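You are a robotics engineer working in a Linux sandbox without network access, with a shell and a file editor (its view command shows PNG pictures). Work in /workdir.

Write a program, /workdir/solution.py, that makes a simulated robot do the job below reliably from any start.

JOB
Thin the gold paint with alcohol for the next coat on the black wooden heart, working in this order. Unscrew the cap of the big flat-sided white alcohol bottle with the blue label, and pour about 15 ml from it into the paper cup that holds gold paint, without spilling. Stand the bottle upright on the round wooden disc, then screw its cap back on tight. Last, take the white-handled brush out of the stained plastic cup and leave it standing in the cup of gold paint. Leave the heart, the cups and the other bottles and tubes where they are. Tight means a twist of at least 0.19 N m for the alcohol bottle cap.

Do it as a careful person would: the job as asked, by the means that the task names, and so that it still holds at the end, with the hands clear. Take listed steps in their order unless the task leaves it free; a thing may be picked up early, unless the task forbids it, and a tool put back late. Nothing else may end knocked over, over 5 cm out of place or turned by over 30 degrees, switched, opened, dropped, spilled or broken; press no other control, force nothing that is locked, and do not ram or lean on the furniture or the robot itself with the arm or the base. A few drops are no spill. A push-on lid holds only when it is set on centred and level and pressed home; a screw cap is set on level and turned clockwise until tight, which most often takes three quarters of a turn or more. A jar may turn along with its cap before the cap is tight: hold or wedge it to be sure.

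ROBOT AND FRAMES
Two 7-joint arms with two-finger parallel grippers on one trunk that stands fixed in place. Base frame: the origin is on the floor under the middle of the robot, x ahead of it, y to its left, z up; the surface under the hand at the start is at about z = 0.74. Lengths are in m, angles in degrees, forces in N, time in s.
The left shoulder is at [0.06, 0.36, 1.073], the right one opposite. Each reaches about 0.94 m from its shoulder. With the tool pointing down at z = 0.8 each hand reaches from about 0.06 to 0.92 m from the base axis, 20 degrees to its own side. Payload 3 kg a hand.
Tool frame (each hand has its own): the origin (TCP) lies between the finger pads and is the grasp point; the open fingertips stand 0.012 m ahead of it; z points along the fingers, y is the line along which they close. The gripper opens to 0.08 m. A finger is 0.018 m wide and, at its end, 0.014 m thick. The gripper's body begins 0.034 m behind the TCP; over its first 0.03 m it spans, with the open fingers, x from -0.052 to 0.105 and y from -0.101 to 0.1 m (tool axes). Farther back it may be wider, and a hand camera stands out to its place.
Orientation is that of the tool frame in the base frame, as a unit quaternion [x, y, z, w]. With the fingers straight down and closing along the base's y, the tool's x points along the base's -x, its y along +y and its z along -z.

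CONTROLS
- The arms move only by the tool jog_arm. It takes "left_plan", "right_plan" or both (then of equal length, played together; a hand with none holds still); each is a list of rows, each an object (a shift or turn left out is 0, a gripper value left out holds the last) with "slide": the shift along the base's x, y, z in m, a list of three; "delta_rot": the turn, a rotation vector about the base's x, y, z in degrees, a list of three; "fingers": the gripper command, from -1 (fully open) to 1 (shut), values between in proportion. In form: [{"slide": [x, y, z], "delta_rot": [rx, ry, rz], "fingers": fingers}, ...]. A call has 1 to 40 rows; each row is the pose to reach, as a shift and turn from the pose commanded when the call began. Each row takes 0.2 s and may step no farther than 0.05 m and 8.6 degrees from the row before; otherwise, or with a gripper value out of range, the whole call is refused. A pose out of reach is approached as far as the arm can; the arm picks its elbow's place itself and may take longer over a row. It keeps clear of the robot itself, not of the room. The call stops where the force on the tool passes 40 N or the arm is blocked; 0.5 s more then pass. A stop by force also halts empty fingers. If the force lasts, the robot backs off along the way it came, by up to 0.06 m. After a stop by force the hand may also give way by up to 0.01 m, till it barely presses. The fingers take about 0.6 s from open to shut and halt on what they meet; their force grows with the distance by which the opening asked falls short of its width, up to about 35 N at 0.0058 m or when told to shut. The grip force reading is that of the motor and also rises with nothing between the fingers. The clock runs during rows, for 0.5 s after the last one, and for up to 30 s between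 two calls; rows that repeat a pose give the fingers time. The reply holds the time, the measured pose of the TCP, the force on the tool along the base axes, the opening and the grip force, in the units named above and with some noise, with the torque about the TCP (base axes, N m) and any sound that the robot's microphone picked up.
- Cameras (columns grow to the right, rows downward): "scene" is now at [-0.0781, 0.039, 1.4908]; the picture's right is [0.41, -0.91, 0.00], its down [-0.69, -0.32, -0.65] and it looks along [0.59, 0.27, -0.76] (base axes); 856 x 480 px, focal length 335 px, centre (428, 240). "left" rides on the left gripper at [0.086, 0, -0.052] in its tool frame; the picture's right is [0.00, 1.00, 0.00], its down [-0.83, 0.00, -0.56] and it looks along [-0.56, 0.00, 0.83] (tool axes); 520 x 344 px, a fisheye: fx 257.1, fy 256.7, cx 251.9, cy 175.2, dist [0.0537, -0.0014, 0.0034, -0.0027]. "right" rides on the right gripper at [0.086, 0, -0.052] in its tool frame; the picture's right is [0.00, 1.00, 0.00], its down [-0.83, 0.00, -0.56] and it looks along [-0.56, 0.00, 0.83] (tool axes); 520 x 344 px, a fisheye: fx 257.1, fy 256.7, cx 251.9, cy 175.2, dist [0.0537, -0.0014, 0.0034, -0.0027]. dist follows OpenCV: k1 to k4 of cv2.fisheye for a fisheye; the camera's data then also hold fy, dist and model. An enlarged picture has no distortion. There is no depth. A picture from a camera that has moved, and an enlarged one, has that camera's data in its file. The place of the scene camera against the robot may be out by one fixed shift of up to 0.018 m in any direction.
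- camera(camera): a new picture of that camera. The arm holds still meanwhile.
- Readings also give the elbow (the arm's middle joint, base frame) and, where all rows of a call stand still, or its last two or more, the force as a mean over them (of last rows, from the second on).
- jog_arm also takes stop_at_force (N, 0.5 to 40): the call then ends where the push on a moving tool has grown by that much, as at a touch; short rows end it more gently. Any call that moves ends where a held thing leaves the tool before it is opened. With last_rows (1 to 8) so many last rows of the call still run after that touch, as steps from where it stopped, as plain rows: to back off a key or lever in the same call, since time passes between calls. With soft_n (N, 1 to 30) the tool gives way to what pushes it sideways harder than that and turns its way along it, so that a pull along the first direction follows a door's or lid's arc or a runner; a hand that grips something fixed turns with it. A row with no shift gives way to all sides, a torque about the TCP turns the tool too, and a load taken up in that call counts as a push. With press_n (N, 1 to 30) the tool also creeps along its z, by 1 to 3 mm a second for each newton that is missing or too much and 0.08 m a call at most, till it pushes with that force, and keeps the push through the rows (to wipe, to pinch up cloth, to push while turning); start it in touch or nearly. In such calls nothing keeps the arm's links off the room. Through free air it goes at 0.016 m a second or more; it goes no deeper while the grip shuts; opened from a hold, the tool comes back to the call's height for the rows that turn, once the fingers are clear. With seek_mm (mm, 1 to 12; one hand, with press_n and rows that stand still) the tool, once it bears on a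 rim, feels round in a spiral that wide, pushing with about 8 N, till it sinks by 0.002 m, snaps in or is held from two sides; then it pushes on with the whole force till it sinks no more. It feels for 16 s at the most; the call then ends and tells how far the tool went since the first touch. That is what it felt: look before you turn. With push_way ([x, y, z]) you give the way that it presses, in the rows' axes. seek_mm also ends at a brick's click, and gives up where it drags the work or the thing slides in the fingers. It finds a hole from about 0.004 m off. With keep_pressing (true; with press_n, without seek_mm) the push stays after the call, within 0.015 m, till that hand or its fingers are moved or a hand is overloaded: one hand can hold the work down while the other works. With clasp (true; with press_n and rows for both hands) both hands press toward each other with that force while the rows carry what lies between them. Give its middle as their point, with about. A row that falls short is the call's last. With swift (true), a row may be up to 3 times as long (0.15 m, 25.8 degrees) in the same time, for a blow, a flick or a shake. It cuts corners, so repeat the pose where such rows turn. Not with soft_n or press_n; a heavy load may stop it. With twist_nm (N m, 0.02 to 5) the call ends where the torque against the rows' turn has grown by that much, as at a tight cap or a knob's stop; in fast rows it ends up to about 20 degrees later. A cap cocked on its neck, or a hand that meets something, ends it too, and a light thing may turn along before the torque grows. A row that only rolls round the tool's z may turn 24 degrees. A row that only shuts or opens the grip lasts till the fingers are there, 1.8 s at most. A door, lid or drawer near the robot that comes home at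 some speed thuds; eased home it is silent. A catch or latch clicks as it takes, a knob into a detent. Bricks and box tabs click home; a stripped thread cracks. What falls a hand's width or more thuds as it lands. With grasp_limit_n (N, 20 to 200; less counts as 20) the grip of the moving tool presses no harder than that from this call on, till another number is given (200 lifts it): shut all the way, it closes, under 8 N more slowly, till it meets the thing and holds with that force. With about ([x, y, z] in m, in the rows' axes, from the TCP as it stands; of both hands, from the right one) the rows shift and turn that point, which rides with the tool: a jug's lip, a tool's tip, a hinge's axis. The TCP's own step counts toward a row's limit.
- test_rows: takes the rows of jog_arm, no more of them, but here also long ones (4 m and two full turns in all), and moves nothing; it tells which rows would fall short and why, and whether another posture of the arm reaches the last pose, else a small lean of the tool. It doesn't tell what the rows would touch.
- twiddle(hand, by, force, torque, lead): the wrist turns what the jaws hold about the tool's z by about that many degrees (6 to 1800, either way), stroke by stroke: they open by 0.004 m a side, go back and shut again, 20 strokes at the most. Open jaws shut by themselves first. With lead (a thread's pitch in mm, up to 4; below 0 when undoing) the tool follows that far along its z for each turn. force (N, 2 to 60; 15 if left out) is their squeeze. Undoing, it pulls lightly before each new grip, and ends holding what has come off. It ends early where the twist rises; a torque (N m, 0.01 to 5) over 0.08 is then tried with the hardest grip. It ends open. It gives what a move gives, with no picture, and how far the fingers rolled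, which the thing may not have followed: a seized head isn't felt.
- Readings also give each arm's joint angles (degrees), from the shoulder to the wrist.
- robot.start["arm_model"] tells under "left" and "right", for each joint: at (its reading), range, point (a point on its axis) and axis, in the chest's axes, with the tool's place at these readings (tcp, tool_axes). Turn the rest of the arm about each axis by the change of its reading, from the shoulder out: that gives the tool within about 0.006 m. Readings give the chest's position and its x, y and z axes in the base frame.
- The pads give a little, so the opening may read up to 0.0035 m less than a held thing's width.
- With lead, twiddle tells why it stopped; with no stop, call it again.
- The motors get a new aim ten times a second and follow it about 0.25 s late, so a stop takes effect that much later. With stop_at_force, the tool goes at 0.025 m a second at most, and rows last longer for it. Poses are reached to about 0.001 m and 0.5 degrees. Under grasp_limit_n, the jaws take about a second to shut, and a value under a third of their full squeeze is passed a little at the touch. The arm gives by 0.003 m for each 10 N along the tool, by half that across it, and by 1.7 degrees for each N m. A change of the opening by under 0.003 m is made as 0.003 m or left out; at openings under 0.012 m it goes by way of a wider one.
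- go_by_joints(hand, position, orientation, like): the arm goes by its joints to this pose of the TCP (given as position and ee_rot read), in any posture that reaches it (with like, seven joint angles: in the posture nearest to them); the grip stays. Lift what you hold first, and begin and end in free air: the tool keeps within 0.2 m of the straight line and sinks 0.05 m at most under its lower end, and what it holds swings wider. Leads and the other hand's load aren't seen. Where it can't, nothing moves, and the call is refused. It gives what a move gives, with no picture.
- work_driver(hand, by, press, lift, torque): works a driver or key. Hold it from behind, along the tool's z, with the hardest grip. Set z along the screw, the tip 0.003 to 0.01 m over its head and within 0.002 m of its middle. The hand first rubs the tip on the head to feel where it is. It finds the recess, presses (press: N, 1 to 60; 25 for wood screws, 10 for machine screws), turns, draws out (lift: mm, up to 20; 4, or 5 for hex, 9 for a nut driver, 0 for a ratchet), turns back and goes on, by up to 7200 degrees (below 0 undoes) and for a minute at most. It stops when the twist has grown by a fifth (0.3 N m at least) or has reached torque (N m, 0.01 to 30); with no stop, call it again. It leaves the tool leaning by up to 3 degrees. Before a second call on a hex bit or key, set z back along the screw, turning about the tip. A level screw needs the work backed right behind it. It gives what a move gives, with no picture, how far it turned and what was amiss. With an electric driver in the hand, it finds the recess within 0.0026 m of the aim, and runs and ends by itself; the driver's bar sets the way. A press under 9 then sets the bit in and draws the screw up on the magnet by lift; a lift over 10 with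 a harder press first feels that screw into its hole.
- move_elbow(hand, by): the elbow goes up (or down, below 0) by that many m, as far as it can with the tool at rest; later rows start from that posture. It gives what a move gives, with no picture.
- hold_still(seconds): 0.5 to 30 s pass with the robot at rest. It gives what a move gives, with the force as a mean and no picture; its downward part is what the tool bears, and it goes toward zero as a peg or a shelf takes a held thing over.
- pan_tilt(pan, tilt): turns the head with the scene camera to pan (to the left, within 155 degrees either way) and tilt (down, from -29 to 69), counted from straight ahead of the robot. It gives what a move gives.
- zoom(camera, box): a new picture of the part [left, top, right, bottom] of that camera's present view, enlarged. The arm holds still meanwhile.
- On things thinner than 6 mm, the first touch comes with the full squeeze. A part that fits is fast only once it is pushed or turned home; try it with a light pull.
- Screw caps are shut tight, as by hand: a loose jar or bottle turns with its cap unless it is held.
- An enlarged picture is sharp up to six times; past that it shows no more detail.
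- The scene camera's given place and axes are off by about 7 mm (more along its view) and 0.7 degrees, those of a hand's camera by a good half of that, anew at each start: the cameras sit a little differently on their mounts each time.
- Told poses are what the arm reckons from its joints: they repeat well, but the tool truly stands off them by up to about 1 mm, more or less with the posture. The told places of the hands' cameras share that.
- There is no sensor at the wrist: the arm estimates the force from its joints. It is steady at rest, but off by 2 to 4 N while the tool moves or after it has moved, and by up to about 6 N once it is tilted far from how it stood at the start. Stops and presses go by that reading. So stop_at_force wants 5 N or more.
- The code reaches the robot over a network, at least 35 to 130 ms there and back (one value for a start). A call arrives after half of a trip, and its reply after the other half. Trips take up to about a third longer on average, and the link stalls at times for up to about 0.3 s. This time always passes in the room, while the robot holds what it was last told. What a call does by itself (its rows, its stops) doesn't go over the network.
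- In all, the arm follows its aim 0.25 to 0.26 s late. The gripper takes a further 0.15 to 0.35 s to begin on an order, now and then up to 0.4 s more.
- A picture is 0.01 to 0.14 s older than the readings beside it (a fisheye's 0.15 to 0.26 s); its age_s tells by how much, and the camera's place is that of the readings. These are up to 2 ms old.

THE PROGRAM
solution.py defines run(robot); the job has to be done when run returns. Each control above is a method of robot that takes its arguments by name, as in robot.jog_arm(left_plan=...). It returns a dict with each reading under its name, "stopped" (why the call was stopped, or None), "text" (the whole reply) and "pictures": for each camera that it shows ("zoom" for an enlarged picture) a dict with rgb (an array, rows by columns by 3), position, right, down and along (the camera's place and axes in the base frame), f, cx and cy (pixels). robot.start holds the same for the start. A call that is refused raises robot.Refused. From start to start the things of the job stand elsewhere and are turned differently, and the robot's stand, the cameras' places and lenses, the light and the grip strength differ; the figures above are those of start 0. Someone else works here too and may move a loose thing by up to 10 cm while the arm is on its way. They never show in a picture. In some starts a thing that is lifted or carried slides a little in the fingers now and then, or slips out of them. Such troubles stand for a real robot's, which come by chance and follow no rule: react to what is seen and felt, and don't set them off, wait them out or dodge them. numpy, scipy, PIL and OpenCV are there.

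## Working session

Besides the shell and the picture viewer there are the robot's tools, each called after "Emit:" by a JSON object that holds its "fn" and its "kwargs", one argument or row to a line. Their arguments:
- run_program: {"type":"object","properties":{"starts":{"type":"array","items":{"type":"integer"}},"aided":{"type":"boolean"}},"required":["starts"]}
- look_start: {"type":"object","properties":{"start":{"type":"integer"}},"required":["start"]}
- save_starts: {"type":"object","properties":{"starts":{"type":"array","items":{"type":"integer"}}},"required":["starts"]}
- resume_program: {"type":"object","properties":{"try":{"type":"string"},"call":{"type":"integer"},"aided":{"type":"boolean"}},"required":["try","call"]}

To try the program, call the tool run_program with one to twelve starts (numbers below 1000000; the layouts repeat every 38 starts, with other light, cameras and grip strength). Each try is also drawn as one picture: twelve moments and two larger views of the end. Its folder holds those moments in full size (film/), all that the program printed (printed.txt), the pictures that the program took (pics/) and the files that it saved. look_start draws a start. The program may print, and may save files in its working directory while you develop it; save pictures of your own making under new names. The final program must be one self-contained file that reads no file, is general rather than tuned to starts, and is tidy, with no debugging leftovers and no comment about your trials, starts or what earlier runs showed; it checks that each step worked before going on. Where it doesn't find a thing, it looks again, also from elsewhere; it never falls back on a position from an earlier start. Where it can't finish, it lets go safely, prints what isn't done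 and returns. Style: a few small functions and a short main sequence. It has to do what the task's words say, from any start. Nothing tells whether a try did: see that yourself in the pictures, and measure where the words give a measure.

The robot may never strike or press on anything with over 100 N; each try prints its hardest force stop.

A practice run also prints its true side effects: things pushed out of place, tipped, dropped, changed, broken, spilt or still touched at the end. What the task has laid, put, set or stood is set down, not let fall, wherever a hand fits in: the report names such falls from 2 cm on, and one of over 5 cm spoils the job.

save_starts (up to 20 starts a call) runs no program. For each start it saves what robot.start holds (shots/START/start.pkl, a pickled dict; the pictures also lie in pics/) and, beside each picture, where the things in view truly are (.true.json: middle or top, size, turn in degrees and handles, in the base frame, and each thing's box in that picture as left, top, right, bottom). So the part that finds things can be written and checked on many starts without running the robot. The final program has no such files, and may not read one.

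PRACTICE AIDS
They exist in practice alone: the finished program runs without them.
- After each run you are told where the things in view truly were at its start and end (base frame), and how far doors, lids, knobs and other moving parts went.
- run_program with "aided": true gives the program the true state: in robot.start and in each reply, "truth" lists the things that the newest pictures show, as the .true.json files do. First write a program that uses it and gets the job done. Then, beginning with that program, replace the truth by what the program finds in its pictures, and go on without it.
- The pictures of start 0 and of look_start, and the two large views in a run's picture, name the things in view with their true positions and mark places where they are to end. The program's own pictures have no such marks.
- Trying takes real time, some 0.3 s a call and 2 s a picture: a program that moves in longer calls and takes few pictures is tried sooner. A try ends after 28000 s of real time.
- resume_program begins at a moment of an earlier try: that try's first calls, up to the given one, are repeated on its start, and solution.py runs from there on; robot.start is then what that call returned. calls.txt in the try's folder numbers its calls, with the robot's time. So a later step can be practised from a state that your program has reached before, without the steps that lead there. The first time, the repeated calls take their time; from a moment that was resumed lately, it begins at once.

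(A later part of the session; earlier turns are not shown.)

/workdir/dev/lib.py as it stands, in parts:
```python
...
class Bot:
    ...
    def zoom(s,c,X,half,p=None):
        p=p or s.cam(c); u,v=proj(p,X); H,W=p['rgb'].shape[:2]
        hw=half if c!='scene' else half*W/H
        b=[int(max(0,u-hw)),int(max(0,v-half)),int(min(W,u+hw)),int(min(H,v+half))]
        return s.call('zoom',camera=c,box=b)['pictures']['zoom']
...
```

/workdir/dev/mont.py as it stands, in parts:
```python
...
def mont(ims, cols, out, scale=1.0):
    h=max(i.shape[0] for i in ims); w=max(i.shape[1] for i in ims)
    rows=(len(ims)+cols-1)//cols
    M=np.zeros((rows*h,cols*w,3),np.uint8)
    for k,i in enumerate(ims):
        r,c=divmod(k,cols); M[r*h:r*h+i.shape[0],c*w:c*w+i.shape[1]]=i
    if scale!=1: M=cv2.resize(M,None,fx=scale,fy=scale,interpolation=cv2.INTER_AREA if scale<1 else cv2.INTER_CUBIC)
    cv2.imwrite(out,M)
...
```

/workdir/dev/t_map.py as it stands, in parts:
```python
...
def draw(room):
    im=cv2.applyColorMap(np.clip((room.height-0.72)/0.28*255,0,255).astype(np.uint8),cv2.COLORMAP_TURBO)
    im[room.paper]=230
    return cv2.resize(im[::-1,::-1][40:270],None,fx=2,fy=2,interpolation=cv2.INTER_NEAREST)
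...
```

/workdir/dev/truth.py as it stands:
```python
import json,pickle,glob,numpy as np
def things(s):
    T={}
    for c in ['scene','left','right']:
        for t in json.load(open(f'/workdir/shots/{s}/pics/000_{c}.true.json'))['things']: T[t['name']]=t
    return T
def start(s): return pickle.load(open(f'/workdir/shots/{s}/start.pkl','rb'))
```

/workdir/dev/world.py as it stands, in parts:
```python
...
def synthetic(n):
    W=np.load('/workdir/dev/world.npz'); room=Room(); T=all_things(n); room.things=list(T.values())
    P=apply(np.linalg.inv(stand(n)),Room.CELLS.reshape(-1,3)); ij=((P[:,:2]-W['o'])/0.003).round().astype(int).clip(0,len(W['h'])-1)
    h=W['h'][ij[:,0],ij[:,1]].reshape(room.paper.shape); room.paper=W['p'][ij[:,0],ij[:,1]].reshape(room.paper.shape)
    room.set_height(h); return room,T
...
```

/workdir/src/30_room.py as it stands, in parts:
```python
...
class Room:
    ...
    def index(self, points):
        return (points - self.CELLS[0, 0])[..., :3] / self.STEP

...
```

View /workdir/dev/m0.png

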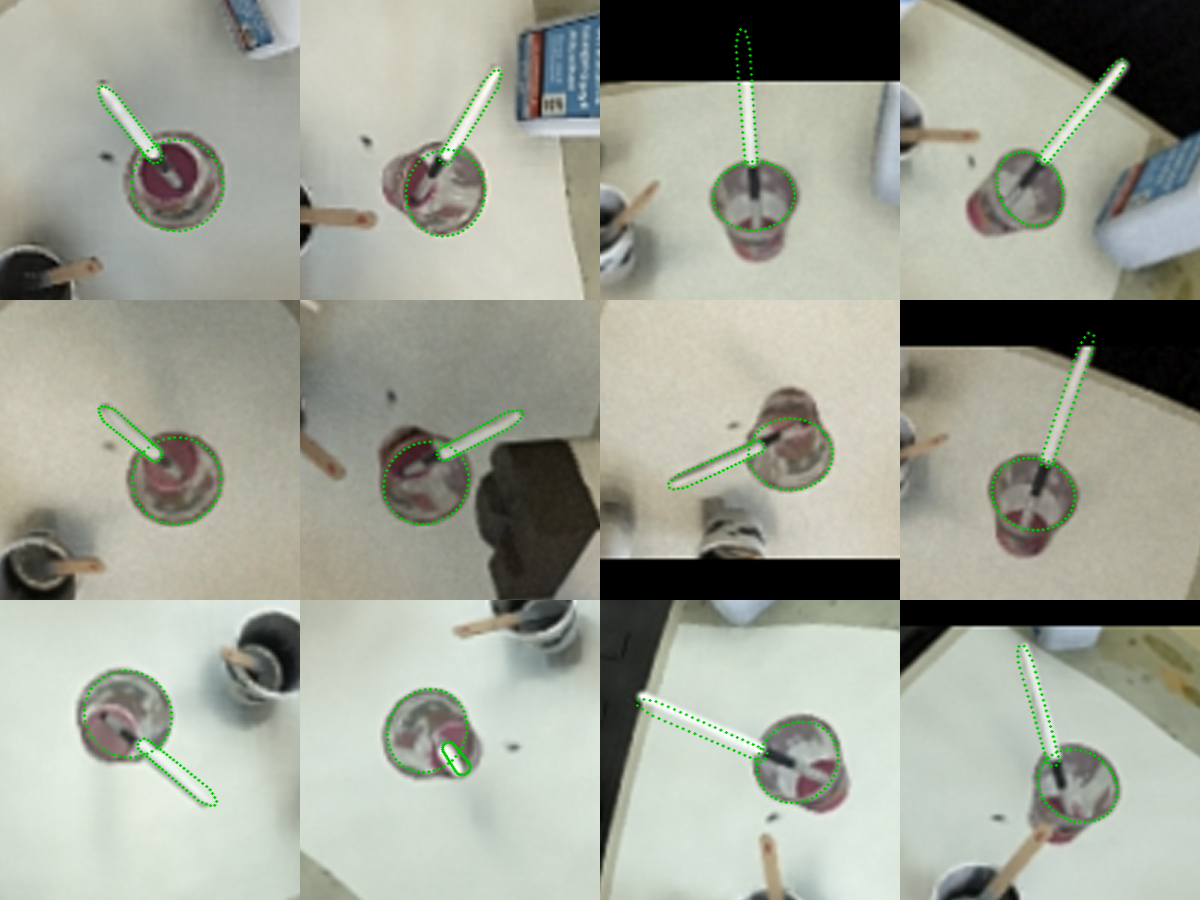

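```bash
cd /workdir; ls runs/010_start13 runs/010_start13/pics | head -80; cat runs/010_start13/printed.txt | head -60; tail -40 runs/010_start13/calls.txt | cut -c1-200
```

```text
runs/010_start13:
calls.txt
film
film.png
log.jsonl
pics
printed.txt
solution.py

runs/010_start13/pics:
079_right.json
079_right.png
088_left.json
088_left.png
089_zoom.json
089_zoom.png
092_zoom.json
092_zoom.png
094_zoom.json
094_zoom.png
096_zoom.json
096_zoom.png
098_zoom.json
098_zoom.png
101_zoom.json
101_zoom.png
103_zoom.json
103_zoom.png
105_zoom.json
105_zoom.png
107_zoom.json
107_zoom.png
109_zoom.json
109_zoom.png
111_zoom.json
111_zoom.png
114_zoom.json
114_zoom.png
116_zoom.json
116_zoom.png
118_zoom.json
118_zoom.png
120_zoom.json
120_zoom.png
122_zoom.json
122_zoom.png
124_zoom.json
124_zoom.png
best_ik 9.5 [ -53.  -47.  102.  130.  158.   36. -118.] [-85. -51. 121.  96.  38.  82. -26.]
best_ik 27.9 [-19.  -8.  -3. 156.  68.  80.   6.] [-19.  -8.  -3. 156.  68.  80.   6.]
connect 60.93569925159228 6.375097279474339e-16 3.3051422681630385
 right t 109.3 p [0.4736, 0.1027, 0.982] q [-52.0, -49.8, 101.1, 130.5, 157.4, 36.8, -114.0] F [-0.7, -2.1, -1.7] T [0.17, -0.27, -0.03] open 0.0508 gf 41.6
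 right t 113.4 p [0.4499, 0.074, 0.9001] q [-63.8, -38.9, 114.6, 128.1, 77.0, 30.1, -54.1] F [0.2, 0.5, -1.6] T [0.12, -0.24, -0.01] open 0.0508 gf 41.7
50 115.2 {'name': 'alcohol bottle', 'centre': [0.437, 0.057, 0.85], 'size': [0.076, 0.051, 0.166], 'yaw': 47.0, 'tilt': 50, 'foot_top_z': [0.767, 0.933]} , tilt: [12.4, 44.5] [-1.8, 1.7, -3.3] [-0.05, -0.32, -0.18]
55 116.8 {'name': 'alcohol bottle', 'centre': [0.434, 0.054, 0.837], 'size': [0.076, 0.051, 0.166], 'yaw': 47.0, 'tilt': 55, 'foot_top_z': [0.757, 0.917]} , tilt: [12.4, 44.5] [-0.9, 0.3, -1.5] [-0.01, -0.11, -0.04]
60 118.7 {'name': 'alcohol bottle', 'centre': [0.431, 0.05, 0.835], 'size': [0.076, 0.051, 0.166], 'yaw': 46.0, 'tilt': 60, 'foot_top_z': [0.76, 0.91]} , tilt: [12.4, 44.5] [0.3, 0.8, -2.8] [-0.06, -0.14, -0.1]
65 120.3 {'name': 'alcohol bottle', 'centre': [0.43, 0.049, 0.833], 'size': [0.076, 0.051, 0.166], 'yaw': 46.0, 'tilt': 65, 'foot_top_z': [0.762, 0.903]} , tilt: [12.4, 44.5] [-1.4, 1.3, -2.1] [-0.04, -0.3, -0.06]
70 122.2 {'name': 'alcohol bottle', 'centre': [0.428, 0.047, 0.832], 'size': [0.076, 0.051, 0.166], 'yaw': 44.0, 'tilt': 70, 'foot_top_z': [0.767, 0.897]} , tilt: [12.4, 44.5] [-0.3, 2.0, -1.0] [-0.13, -0.1, 0.02]
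72 123.5 {'name': 'alcohol bottle', 'centre': [0.428, 0.047, 0.836], 'size': [0.076, 0.051, 0.166], 'yaw': 45.0, 'tilt': 72, 'foot_top_z': [0.774, 0.899]} , tilt: [12.4, 44.5] [0.3, 2.6, -2.1] [-0.21, -0.08, 0.05]
74 124.5 {'name': 'alcohol bottle', 'centre': [0.427, 0.046, 0.839], 'size': [0.076, 0.051, 0.166], 'yaw': 44.0, 'tilt': 74, 'foot_top_z': [0.778, 0.899]} , tilt: [12.4, 44.5] [0.7, 3.3, -2.3] [-0.31, -0.03, 0.01]
76 125.8 {'name': 'alcohol bottle', 'centre': [0.428, 0.046, 0.843], 'size': [0.076, 0.051, 0.166], 'yaw': 42.0, 'tilt': 76, 'foot_top_z': [0.785, 0.901]} , tilt: [12.4, 44.5] [-0.1, 1.9, -2.9] [-0.17, -0.16, -0.08]
78 127.0 {'name': 'alcohol bottle', 'centre': [0.427, 0.046, 0.847], 'size': [0.076, 0.051, 0.166], 'yaw': 42.0, 'tilt': 78, 'foot_top_z': [0.792, 0.902]} , tilt: [12.4, 44.5] [-0.8, 1.9, -3.3] [-0.17, -0.19, -0.02]
80 128.1 {'name': 'alcohol bottle', 'centre': [0.428, 0.046, 0.851], 'size': [0.076, 0.051, 0.166], 'yaw': 41.0, 'tilt': 80, 'foot_top_z': [0.798, 0.903]} , tilt: [12.4, 44.5] [-0.8, 1.2, -4.6] [-0.16, -0.13, -0.03]
82 129.1 {'name': 'alcohol bottle', 'centre': [0.427, 0.047, 0.854], 'size': [0.076, 0.051, 0.166], 'yaw': 37.0, 'tilt': 82, 'foot_top_z': [0.804, 0.904]} , tilt: [12.4, 44.5] [-0.1, 2.3, -4.4] [-0.35, -0.14, -0.03]
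84 130.6 {'name': 'alcohol bottle', 'centre': [0.427, 0.046, 0.858], 'size': [0.076, 0.051, 0.166], 'yaw': 31.0, 'tilt': 85, 'foot_top_z': [0.811, 0.905]} , tilt: [12.4, 44.5] [-0.9, 1.5, -3.2] [-0.19, -0.17, 0.11]
86 131.6 {'name': 'alcohol bottle', 'centre': [0.428, 0.047, 0.862], 'size': [0.076, 0.051, 0.166], 'yaw': 26.0, 'tilt': 86, 'foot_top_z': [0.817, 0.907]} , tilt: [12.4, 44.5] [-0.8, 0.7, -2.2] [-0.16, -0.13, -0.02]
88 132.9 {'name': 'alcohol bottle', 'centre': [0.427, 0.047, 0.866], 'size': [0.076, 0.051, 0.166], 'yaw': 8.0, 'tilt': 88, 'foot_top_z': [0.824, 0.907]} , tilt: [12.4, 44.5] [-2.1, 1.7, -3.0] [-0.29, -0.28, 0.09]
90 134.1 {'name': 'alcohol bottle', 'centre': [0.429, 0.047, 0.869], 'size': [0.076, 0.051, 0.166], 'yaw': -40.0, 'tilt': 90, 'foot_top_z': [0.83, 0.908]} , tilt: [12.4, 44.5] [-1.1, 1.8, -2.1] [-0.33, -0.16, -0.02]
92 135.4 {'name': 'alcohol bottle', 'centre': [0.429, 0.049, 0.873], 'size': [0.076, 0.051, 0.166], 'yaw': -88.0, 'tilt': 92, 'foot_top_z': [0.83, 0.915]} , tilt: [12.4, 44.5] [-1.3, 2.0, -1.2] [-0.26, -0.25, 0.03]
66 105.1 s go_by_joints
67 106.6 s go_by_joints
68 108.0 s go_by_joints
69 109.3 s go_by_joints
70 111.0 s jog_arm
71 113.4 s jog_arm
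72 113.5 s camera
73 113.6 s zoom
74 115.2 s jog_arm
75 115.2 s zoom
76 116.8 s jog_arm
77 116.9 s zoom
78 118.7 s jog_arm
79 118.8 s zoom
80 120.3 s jog_arm
81 120.4 s zoom
82 122.2 s jog_arm
83 122.3 s zoom
84 123.5 s jog_arm
85 123.5 s zoom
86 124.5 s jog_arm
87 124.6 s zoom
88 125.8 s jog_arm
89 125.8 s zoom
90 127.0 s jog_arm
91 127.1 s zoom
92 128.1 s jog_arm
93 128.2 s zoom
94 129.1 s jog_arm
95 129.2 s zoom
96 130.6 s jog_arm
97 130.6 s zoom
98 131.6 s jog_arm
99 131.7 s zoom
100 132.9 s jog_arm
101 133.0 s zoom
102 134.1 s jog_arm
103 134.2 s zoom
104 135.4 s jog_arm
105 135.5 s zoom
```

```bash
cd /workdir; cat runs/010_start13/solution.py 2>/dev/null | tail -90; cat dev/lib.py | head -120
```

```text
import sys; sys.path.insert(0,'/workdir/dev')
from lib import *; from kin import *; import truth
def run(robot):
    b=Bot(robot); st=truth.start(13); C={h:Chain(st,h) for h in('left','right')}
    b.call('hold_still',seconds=0.5)
    cup=np.array([0.499,0.133,0.796])
    X=np.linalg.inv(b.P('right'))@pose([0.419,-0.022,0.833],rot([0,0,1],70))
    az=50
    def P(th,z=None):
        if z is None: z=max(0.85,np.interp(th,[30,55],[0.82,0.765])+0.166*np.cos(np.radians(th))+0.027*np.sin(np.radians(th)))
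        R=rot([0,0,1],az)@rot([0,1,0],th); lip=np.array([cup[0],cup[1],z])-0.005*(rot([0,0,1],az)@[1,0,0])
        return pose(lip-R@[0.011,0,0.166],R)@np.linalg.inv(X)
    keys=[P(0,1.05),P(20),P(45),P(70),P(90)]
    q=best_ik(C['right'],dense(keys),near=b.q('right'))
    V=cam_look(cup+[-0.12,0.2,0.27],cup,[0,-1,0])
    ql=best_ik(C['left'],dense([V,V]),near=b.q('left')); b.joints('left',V,ql)
    run_path(b,'right',C['right'],connect(C['right'],b.q('right'),q)); b.show('right')
    b.move('right',P(20),step=0.02,ang=4);b.move('right',P(45),ang=3); b.show('right')
    p=b.cam('left'); b.zoom('left',cup+[0,0,0.02],45,p)
    for th in list(range(50,72,5))+list(range(72,100,2)):
        r=b.move('right',P(th),ang=1); b.zoom('left',cup+[0,0,0.02],45,p); print(th,b.last['clock'],b.T['alcohol bottle'],r['text'].split('head pan')[1],b.last['right_wrist_force'],b.last['right_ft_torque'])
        if th==92: break
import numpy as np, json, time
from scipy.spatial.transform import Rotation as Rot
np.set_printoptions(precision=4,suppress=True,linewidth=150)
def unit(v): v=np.asarray(v,float); return v/np.linalg.norm(v)
def pose(p,R):
    T=np.eye(4); T[:3,:3]=R; T[:3,3]=p; return T
def rot(axis,deg): return Rot.from_rotvec(unit(axis)*np.radians(deg)).as_matrix()
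DOWN=np.diag([-1.,1,-1])
def tool(az,pitch,flip=False):
    """tool z points to azimuth az, pitch degrees below horizontal; camera up (flip False) or down"""
    z=np.array([np.cos(np.radians(pitch)),0,-np.sin(np.radians(pitch))]); x=np.array([np.sin(np.radians(pitch)),0,np.cos(np.radians(pitch))])
    if flip: x=-x
    return rot([0,0,1],az)@np.stack([x,np.cross(z,x),z],1)
def cam_look(eye,target,up):
    """tool pose so that hand camera at eye looks at target; tool x roughly along up"""
    a=unit(np.array(target)-eye); r=unit(np.cross(a,up)); d=np.cross(a,r)
    C=np.stack([r,d,a],1)
    Ct=np.array([[0,1,0],[-0.8268,0,-0.5626],[-0.5626,0,0.8268]]).T
    R=C@Ct.T
    return pose(np.array(eye)-R@[0.086,0,-0.052],Rot.from_matrix(R).as_matrix())
def proj(p,X):
    d=np.asarray(X,float)-p['position']
    x,y,z=d@p['right'],d@p['down'],d@p['along']
    if p.get('model')=='fisheye':
        r=np.hypot(x,y)+1e-12; t=np.arctan2(r,z); k=p['dist']; td=t*(1+k[0]*t**2+k[1]*t**4+k[2]*t**6+k[3]*t**8)
        return np.stack([p['cx']+p['f']*td*x/r,p['cy']+p['fy']*td*y/r],-1)
    return np.stack([p['cx']+p['f']*x/z,p['cy']+p['f']*y/z],-1)
class Bot:
    def __init__(s,robot):
        s.r=robot; s.last=dict(robot.start); s.log=open('log.jsonl','w'); s.T={}; s.upd(robot.start)
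    def upd(s,r):
        s.last.update(r)
        for t in r.get('truth') or []: s.T[t['name']]=t
        return r
    def call(s,name,**k):
        r=getattr(s.r,name)(**k); s.upd(r)
        s.log.write(json.dumps({'name':name,'args':k,'r':{a:b for a,b in r.items() if a not in('pictures',)}},default=lambda o:np.asarray(o).tolist())+'\n'); s.log.flush()
        if r.get('stopped'): print('  STOPPED',name,r['stopped'])
        return r
    def P(s,h): return pose(s.last[h+'_position'],Rot.from_quat(s.last[h+'_ee_rot']).as_matrix())
    def q(s,h): return np.array(s.last[h+'_joint angles'])
    def show(s,h,tag=''):
        L=s.last; print(tag,h,'t',L['clock'],'p',L[h+'_position'],'q',L[h+'_joint angles'],'F',L[h+'_wrist_force'],'T',L[h+'_ft_torque'],'open',L[h+'_opening'],'gf',L[h+'_grip_force'])
    def rows(s,A,B,step=0.04,ang=7):
        d=B[:3,3]-A[:3,3]; w=Rot.from_matrix(B[:3,:3]@A[:3,:3].T).as_rotvec(degrees=True)
        n=int(max(1,np.ceil(np.linalg.norm(d)/step),np.ceil(np.linalg.norm(w)/ang)))
        return d,w,n
    def move(s,h,B,step=0.04,ang=7,fingers=None,**k):
        d,w,n=s.rows(s.P(h),B,step,ang); done=0
        while done<n:
            m=min(40,n-done)
            rows=[{'slide':(d*(i+1)/n).tolist(),'delta_rot':(w*(i+1)/n).tolist()} for i in range(m)]
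            if fingers is not None:
                for r in rows: r['fingers']=fingers
            r=s.call('jog_arm',**{h+'_plan':rows},**k); done+=m
            if r['stopped']: break
        e=np.linalg.norm(s.P(h)[:3,3]-B[:3,3]); a=np.degrees(Rot.from_matrix(B[:3,:3]@s.P(h)[:3,:3].T).magnitude())
        if e>0.003 or a>1: print('  move err',h,round(e,4),round(a,1),r['text'].split('head pan')[0][-300:] if e>0.01 else '')
        return r
    def shift(s,h,d,**k):
        B=s.P(h); B[:3,3]+=d; return s.move(h,B,**k)
    def grip(s,h,f,**k): return s.call('jog_arm',**{h+'_plan':[{'fingers':f}]},**k)
    def cam(s,c): return s.call('camera',camera=c)['pictures'][c]
    def zoom(s,c,X,half,p=None):
        p=p or s.cam(c); u,v=proj(p,X); H,W=p['rgb'].shape[:2]
        hw=half if c!='scene' else half*W/H
        b=[int(max(0,u-hw)),int(max(0,v-half)),int(min(W,u+hw)),int(min(H,v+half))]
        return s.call('zoom',camera=c,box=b)['pictures']['zoom']
    def joints(s,h,B,like=None):
        k={} if like is None else {'like':[float(x) for x in like]}
        return s.call('go_by_joints',hand=h,position=B[:3,3].tolist(),orientation=Rot.from_matrix(B[:3,:3]).as_quat().tolist(),**k)
```

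```bash
cd /workdir/dev; cat mont.py; python3 - <<'E'
import cv2,glob
from mont import mont
F=sorted(glob.glob('../runs/010_start13/pics/*zoom.png'))
mont([cv2.resize(cv2.imread(f),(400,400),interpolation=cv2.INTER_AREA) for f in [F[0],F[5]]+F[-7:]],3,'m0.png')
E
```

```text
import sys, cv2, numpy as np
def mont(ims, cols, out, scale=1.0):
    h=max(i.shape[0] for i in ims); w=max(i.shape[1] for i in ims)
    rows=(len(ims)+cols-1)//cols
    M=np.zeros((rows*h,cols*w,3),np.uint8)
    for k,i in enumerate(ims):
        r,c=divmod(k,cols); M[r*h:r*h+i.shape[0],c*w:c*w+i.shape[1]]=i
    if scale!=1: M=cv2.resize(M,None,fx=scale,fy=scale,interpolation=cv2.INTER_AREA if scale<1 else cv2.INTER_CUBIC)
    cv2.imwrite(out,M)
if __name__=='__main__':
    out=sys.argv[1]; cols=int(sys.argv[2]); sc=float(sys.argv[3])
    mont([cv2.imread(f) for f in sys.argv[4:]],cols,out,sc)
```

View /workdir/dev/m0.png

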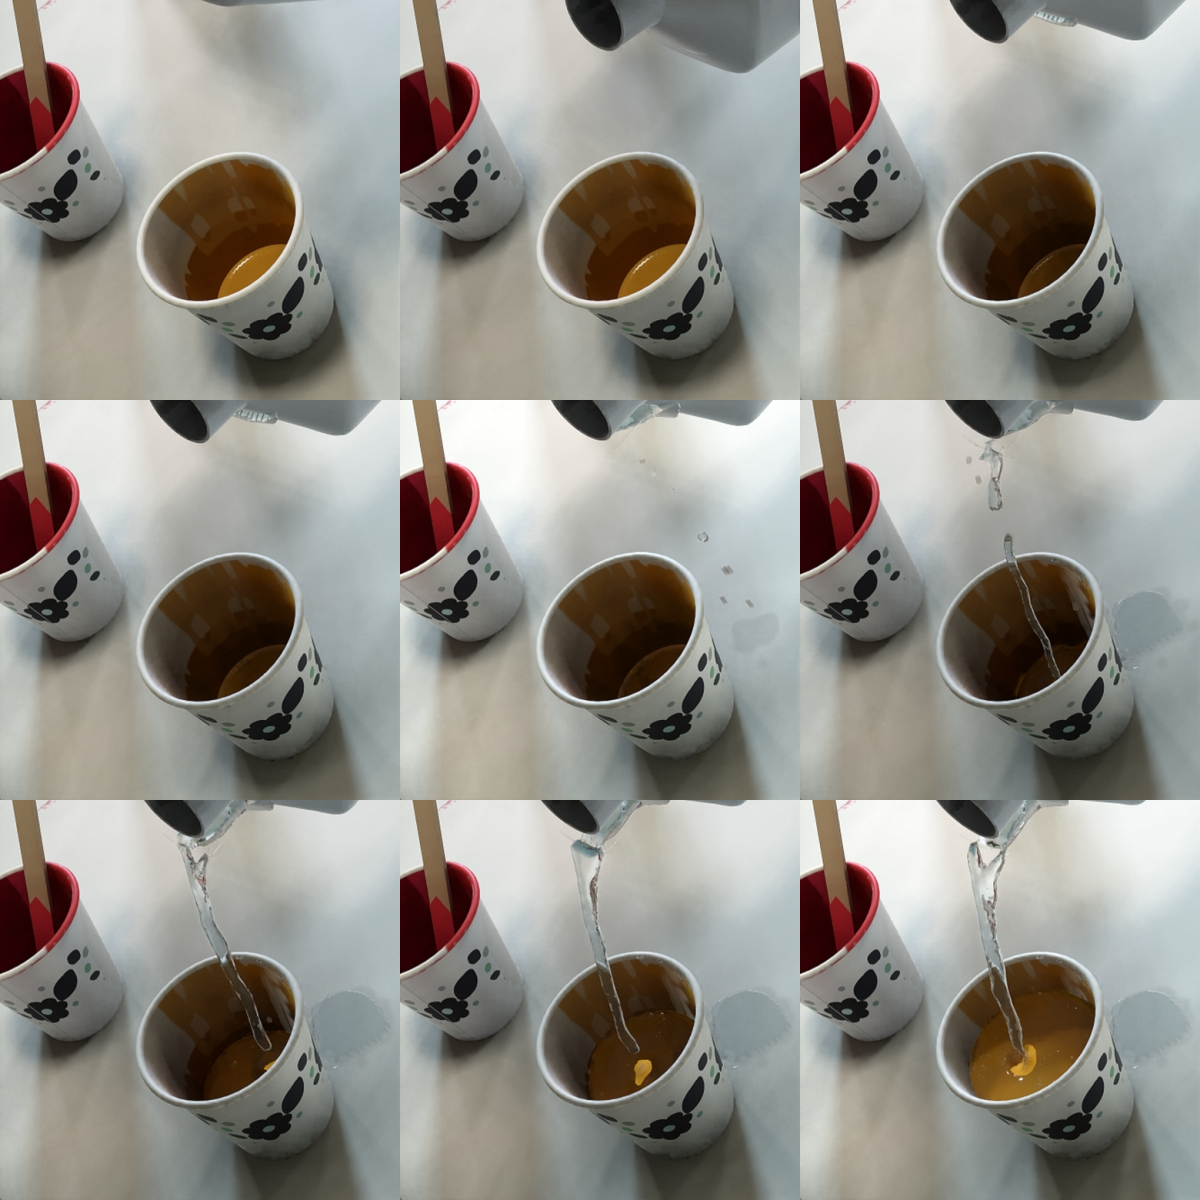

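```bash
cd /workdir/dev; python3 - <<'E'
import truth,numpy as np
for n in range(38):
    T=truth.things(n); g=lambda k:T[k]['centre'][:2]
    print(n,'bottle',g('alcohol bottle'),T['alcohol bottle']['yaw'],'cup',g('gold paint cup'),'disc',g('round blank'),'brush',g('art brush'),T['art brush']['yaw'])
E
python3 - <<'E'
import sys; sys.path.insert(0,'/workdir/dev')
from world import *
ims=[]
for n in (13,3,0,23):
    room,T=synthetic(n); im=draw(room)
    for k,t in T.items():
        i=room.index(t.place); cv2.putText(im,k[:3],(int((len(room.paper)-1-i[1])*2),int((len(room.paper)-1-i[0]-40)*2)),0,0.45,(255,0,255),1)
    ims.append(im)
mont(ims,2,'/workdir/dev/m0.png')
E
```

```text
0 bottle [0.819, 0.558] -83.0 cup [0.539, 0.195] disc [0.524, -0.097] brush [0.77, 0.393] -136.0
1 bottle [0.92, -0.088] 9.0 cup [0.508, 0.054] disc [0.482, -0.206] brush [0.872, 0.083] 179.0
2 bottle [0.931, 0.199] 1.0 cup [0.436, 0.094] disc [0.402, -0.007] brush [0.822, 0.233] 179.0
3 bottle [0.308, -0.517] 111.0 cup [0.736, -0.527] disc [0.912, -0.22] brush [0.478, -0.433] -1.0
4 bottle [0.915, -0.087] -150.0 cup [0.486, 0.043] disc [0.377, -0.312] brush [0.822, 0.033] 179.0
5 bottle [0.936, 0.164] -101.0 cup [0.719, -0.009] disc [0.261, -0.014] brush [0.822, 0.133] 179.0
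6 bottle [0.935, 0.211] 151.0 cup [0.485, 0.001] disc [0.288, 0.115] brush [0.822, 0.133] 179.0
7 bottle [0.964, 0.301] -77.0 cup [0.54, 0.312] disc [0.375, -0.102] brush [0.822, 0.233] 179.0
8 bottle [0.955, 0.423] -8.0 cup [0.672, 0.002] disc [0.361, 0.009] brush [0.77, 0.393] -136.0
9 bottle [0.933, 0.157] -65.0 cup [0.664, 0.104] disc [0.236, 0.026] brush [0.822, 0.233] 179.0
10 bottle [0.906, -0.068] -148.0 cup [0.479, -0.064] disc [0.25, -0.166] brush [0.822, 0.083] 179.0
11 bottle [0.819, 0.005] 124.0 cup [0.485, 0.066] disc [0.292, -0.032] brush [0.872, 0.133] 179.0
12 bottle [0.948, 0.221] 156.0 cup [0.818, -0.014] disc [0.296, 0.155] brush [0.872, 0.133] 179.0
13 bottle [0.93, 0.114] 92.0 cup [0.499, 0.133] disc [0.35, -0.15] brush [0.822, 0.133] 179.0
14 bottle [0.821, -0.009] 15.0 cup [0.561, 0.223] disc [0.451, 0.162] brush [0.872, 0.133] 179.0
15 bottle [0.914, 0.07] 148.0 cup [0.787, 0.017] disc [0.27, -0.056] brush [0.822, 0.133] 179.0
16 bottle [0.894, -0.021] 76.0 cup [0.495, 0.041] disc [0.386, -0.145] brush [0.822, 0.133] 179.0
17 bottle [0.237, -0.344] 101.0 cup [0.49, -0.324] disc [0.91, -0.36] brush [0.428, -0.483] -1.0
18 bottle [0.955, 0.228] 30.0 cup [0.726, 0.116] disc [0.427, 0.229] brush [0.822, 0.233] 179.0
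19 bottle [0.872, 0.204] 90.0 cup [0.512, 0.179] disc [0.255, -0.141] brush [0.822, 0.133] 179.0
20 bottle [0.894, -0.029] 7.0 cup [0.426, 0.087] disc [0.41, -0.087] brush [0.822, 0.083] 179.0
21 bottle [0.914, 0.084] -28.0 cup [0.497, -0.025] disc [0.338, 0.179] brush [0.822, 0.133] 179.0
22 bottle [0.966, -0.392] 119.0 cup [0.686, -0.406] disc [0.319, -0.363] brush [0.822, -0.267] 179.0
23 bottle [0.796, 0.039] 161.0 cup [0.773, 0.285] disc [0.269, 0.159] brush [0.822, 0.183] 179.0
24 bottle [0.946, 0.244] -96.0 cup [0.759, 0.086] disc [0.41, -0.055] brush [0.822, 0.233] 179.0
25 bottle [0.929, 0.196] -148.0 cup [0.705, -0.001] disc [0.231, 0.115] brush [0.822, 0.133] 179.0
26 bottle [0.349, -0.261] 124.0 cup [0.539, -0.278] disc [0.905, -0.105] brush [0.478, -0.433] -1.0
27 bottle [0.863, 0.549] 116.0 cup [0.498, 0.255] disc [0.508, -0.13] brush [0.77, 0.393] -136.0
28 bottle [0.965, 0.324] 155.0 cup [0.515, 0.32] disc [0.297, 0.194] brush [0.822, 0.233] 179.0
29 bottle [0.946, -0.217] 4.0 cup [0.52, 0.003] disc [0.288, -0.187] brush [0.822, -0.067] 179.0
30 bottle [0.931, -0.125] -100.0 cup [0.676, -0.101] disc [0.294, -0.269] brush [0.822, 0.033] 179.0
31 bottle [0.959, 0.249] 70.0 cup [0.848, 0.093] disc [0.248, 0.151] brush [0.822, 0.233] 179.0
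32 bottle [0.955, 0.227] -172.0 cup [0.534, 0.293] disc [0.232, 0.104] brush [0.822, 0.233] 179.0
33 bottle [0.907, 0.496] -95.0 cup [0.518, 0.308] disc [0.47, -0.078] brush [0.77, 0.464] -136.0
34 bottle [0.939, 0.149] 6.0 cup [0.779, -0.003] disc [0.269, -0.066] brush [0.822, 0.133] 179.0
35 bottle [0.963, 0.322] -95.0 cup [0.46, 0.395] disc [0.247, 0.266] brush [0.823, 0.433] 179.0
36 bottle [0.393, -0.381] -42.0 cup [0.844, -0.378] disc [0.945, -0.329] brush [0.528, -0.383] -1.0
37 bottle [0.348, -0.221] -130.0 cup [0.527, -0.216] disc [0.956, -0.221] brush [0.528, -0.383] -1.0
```

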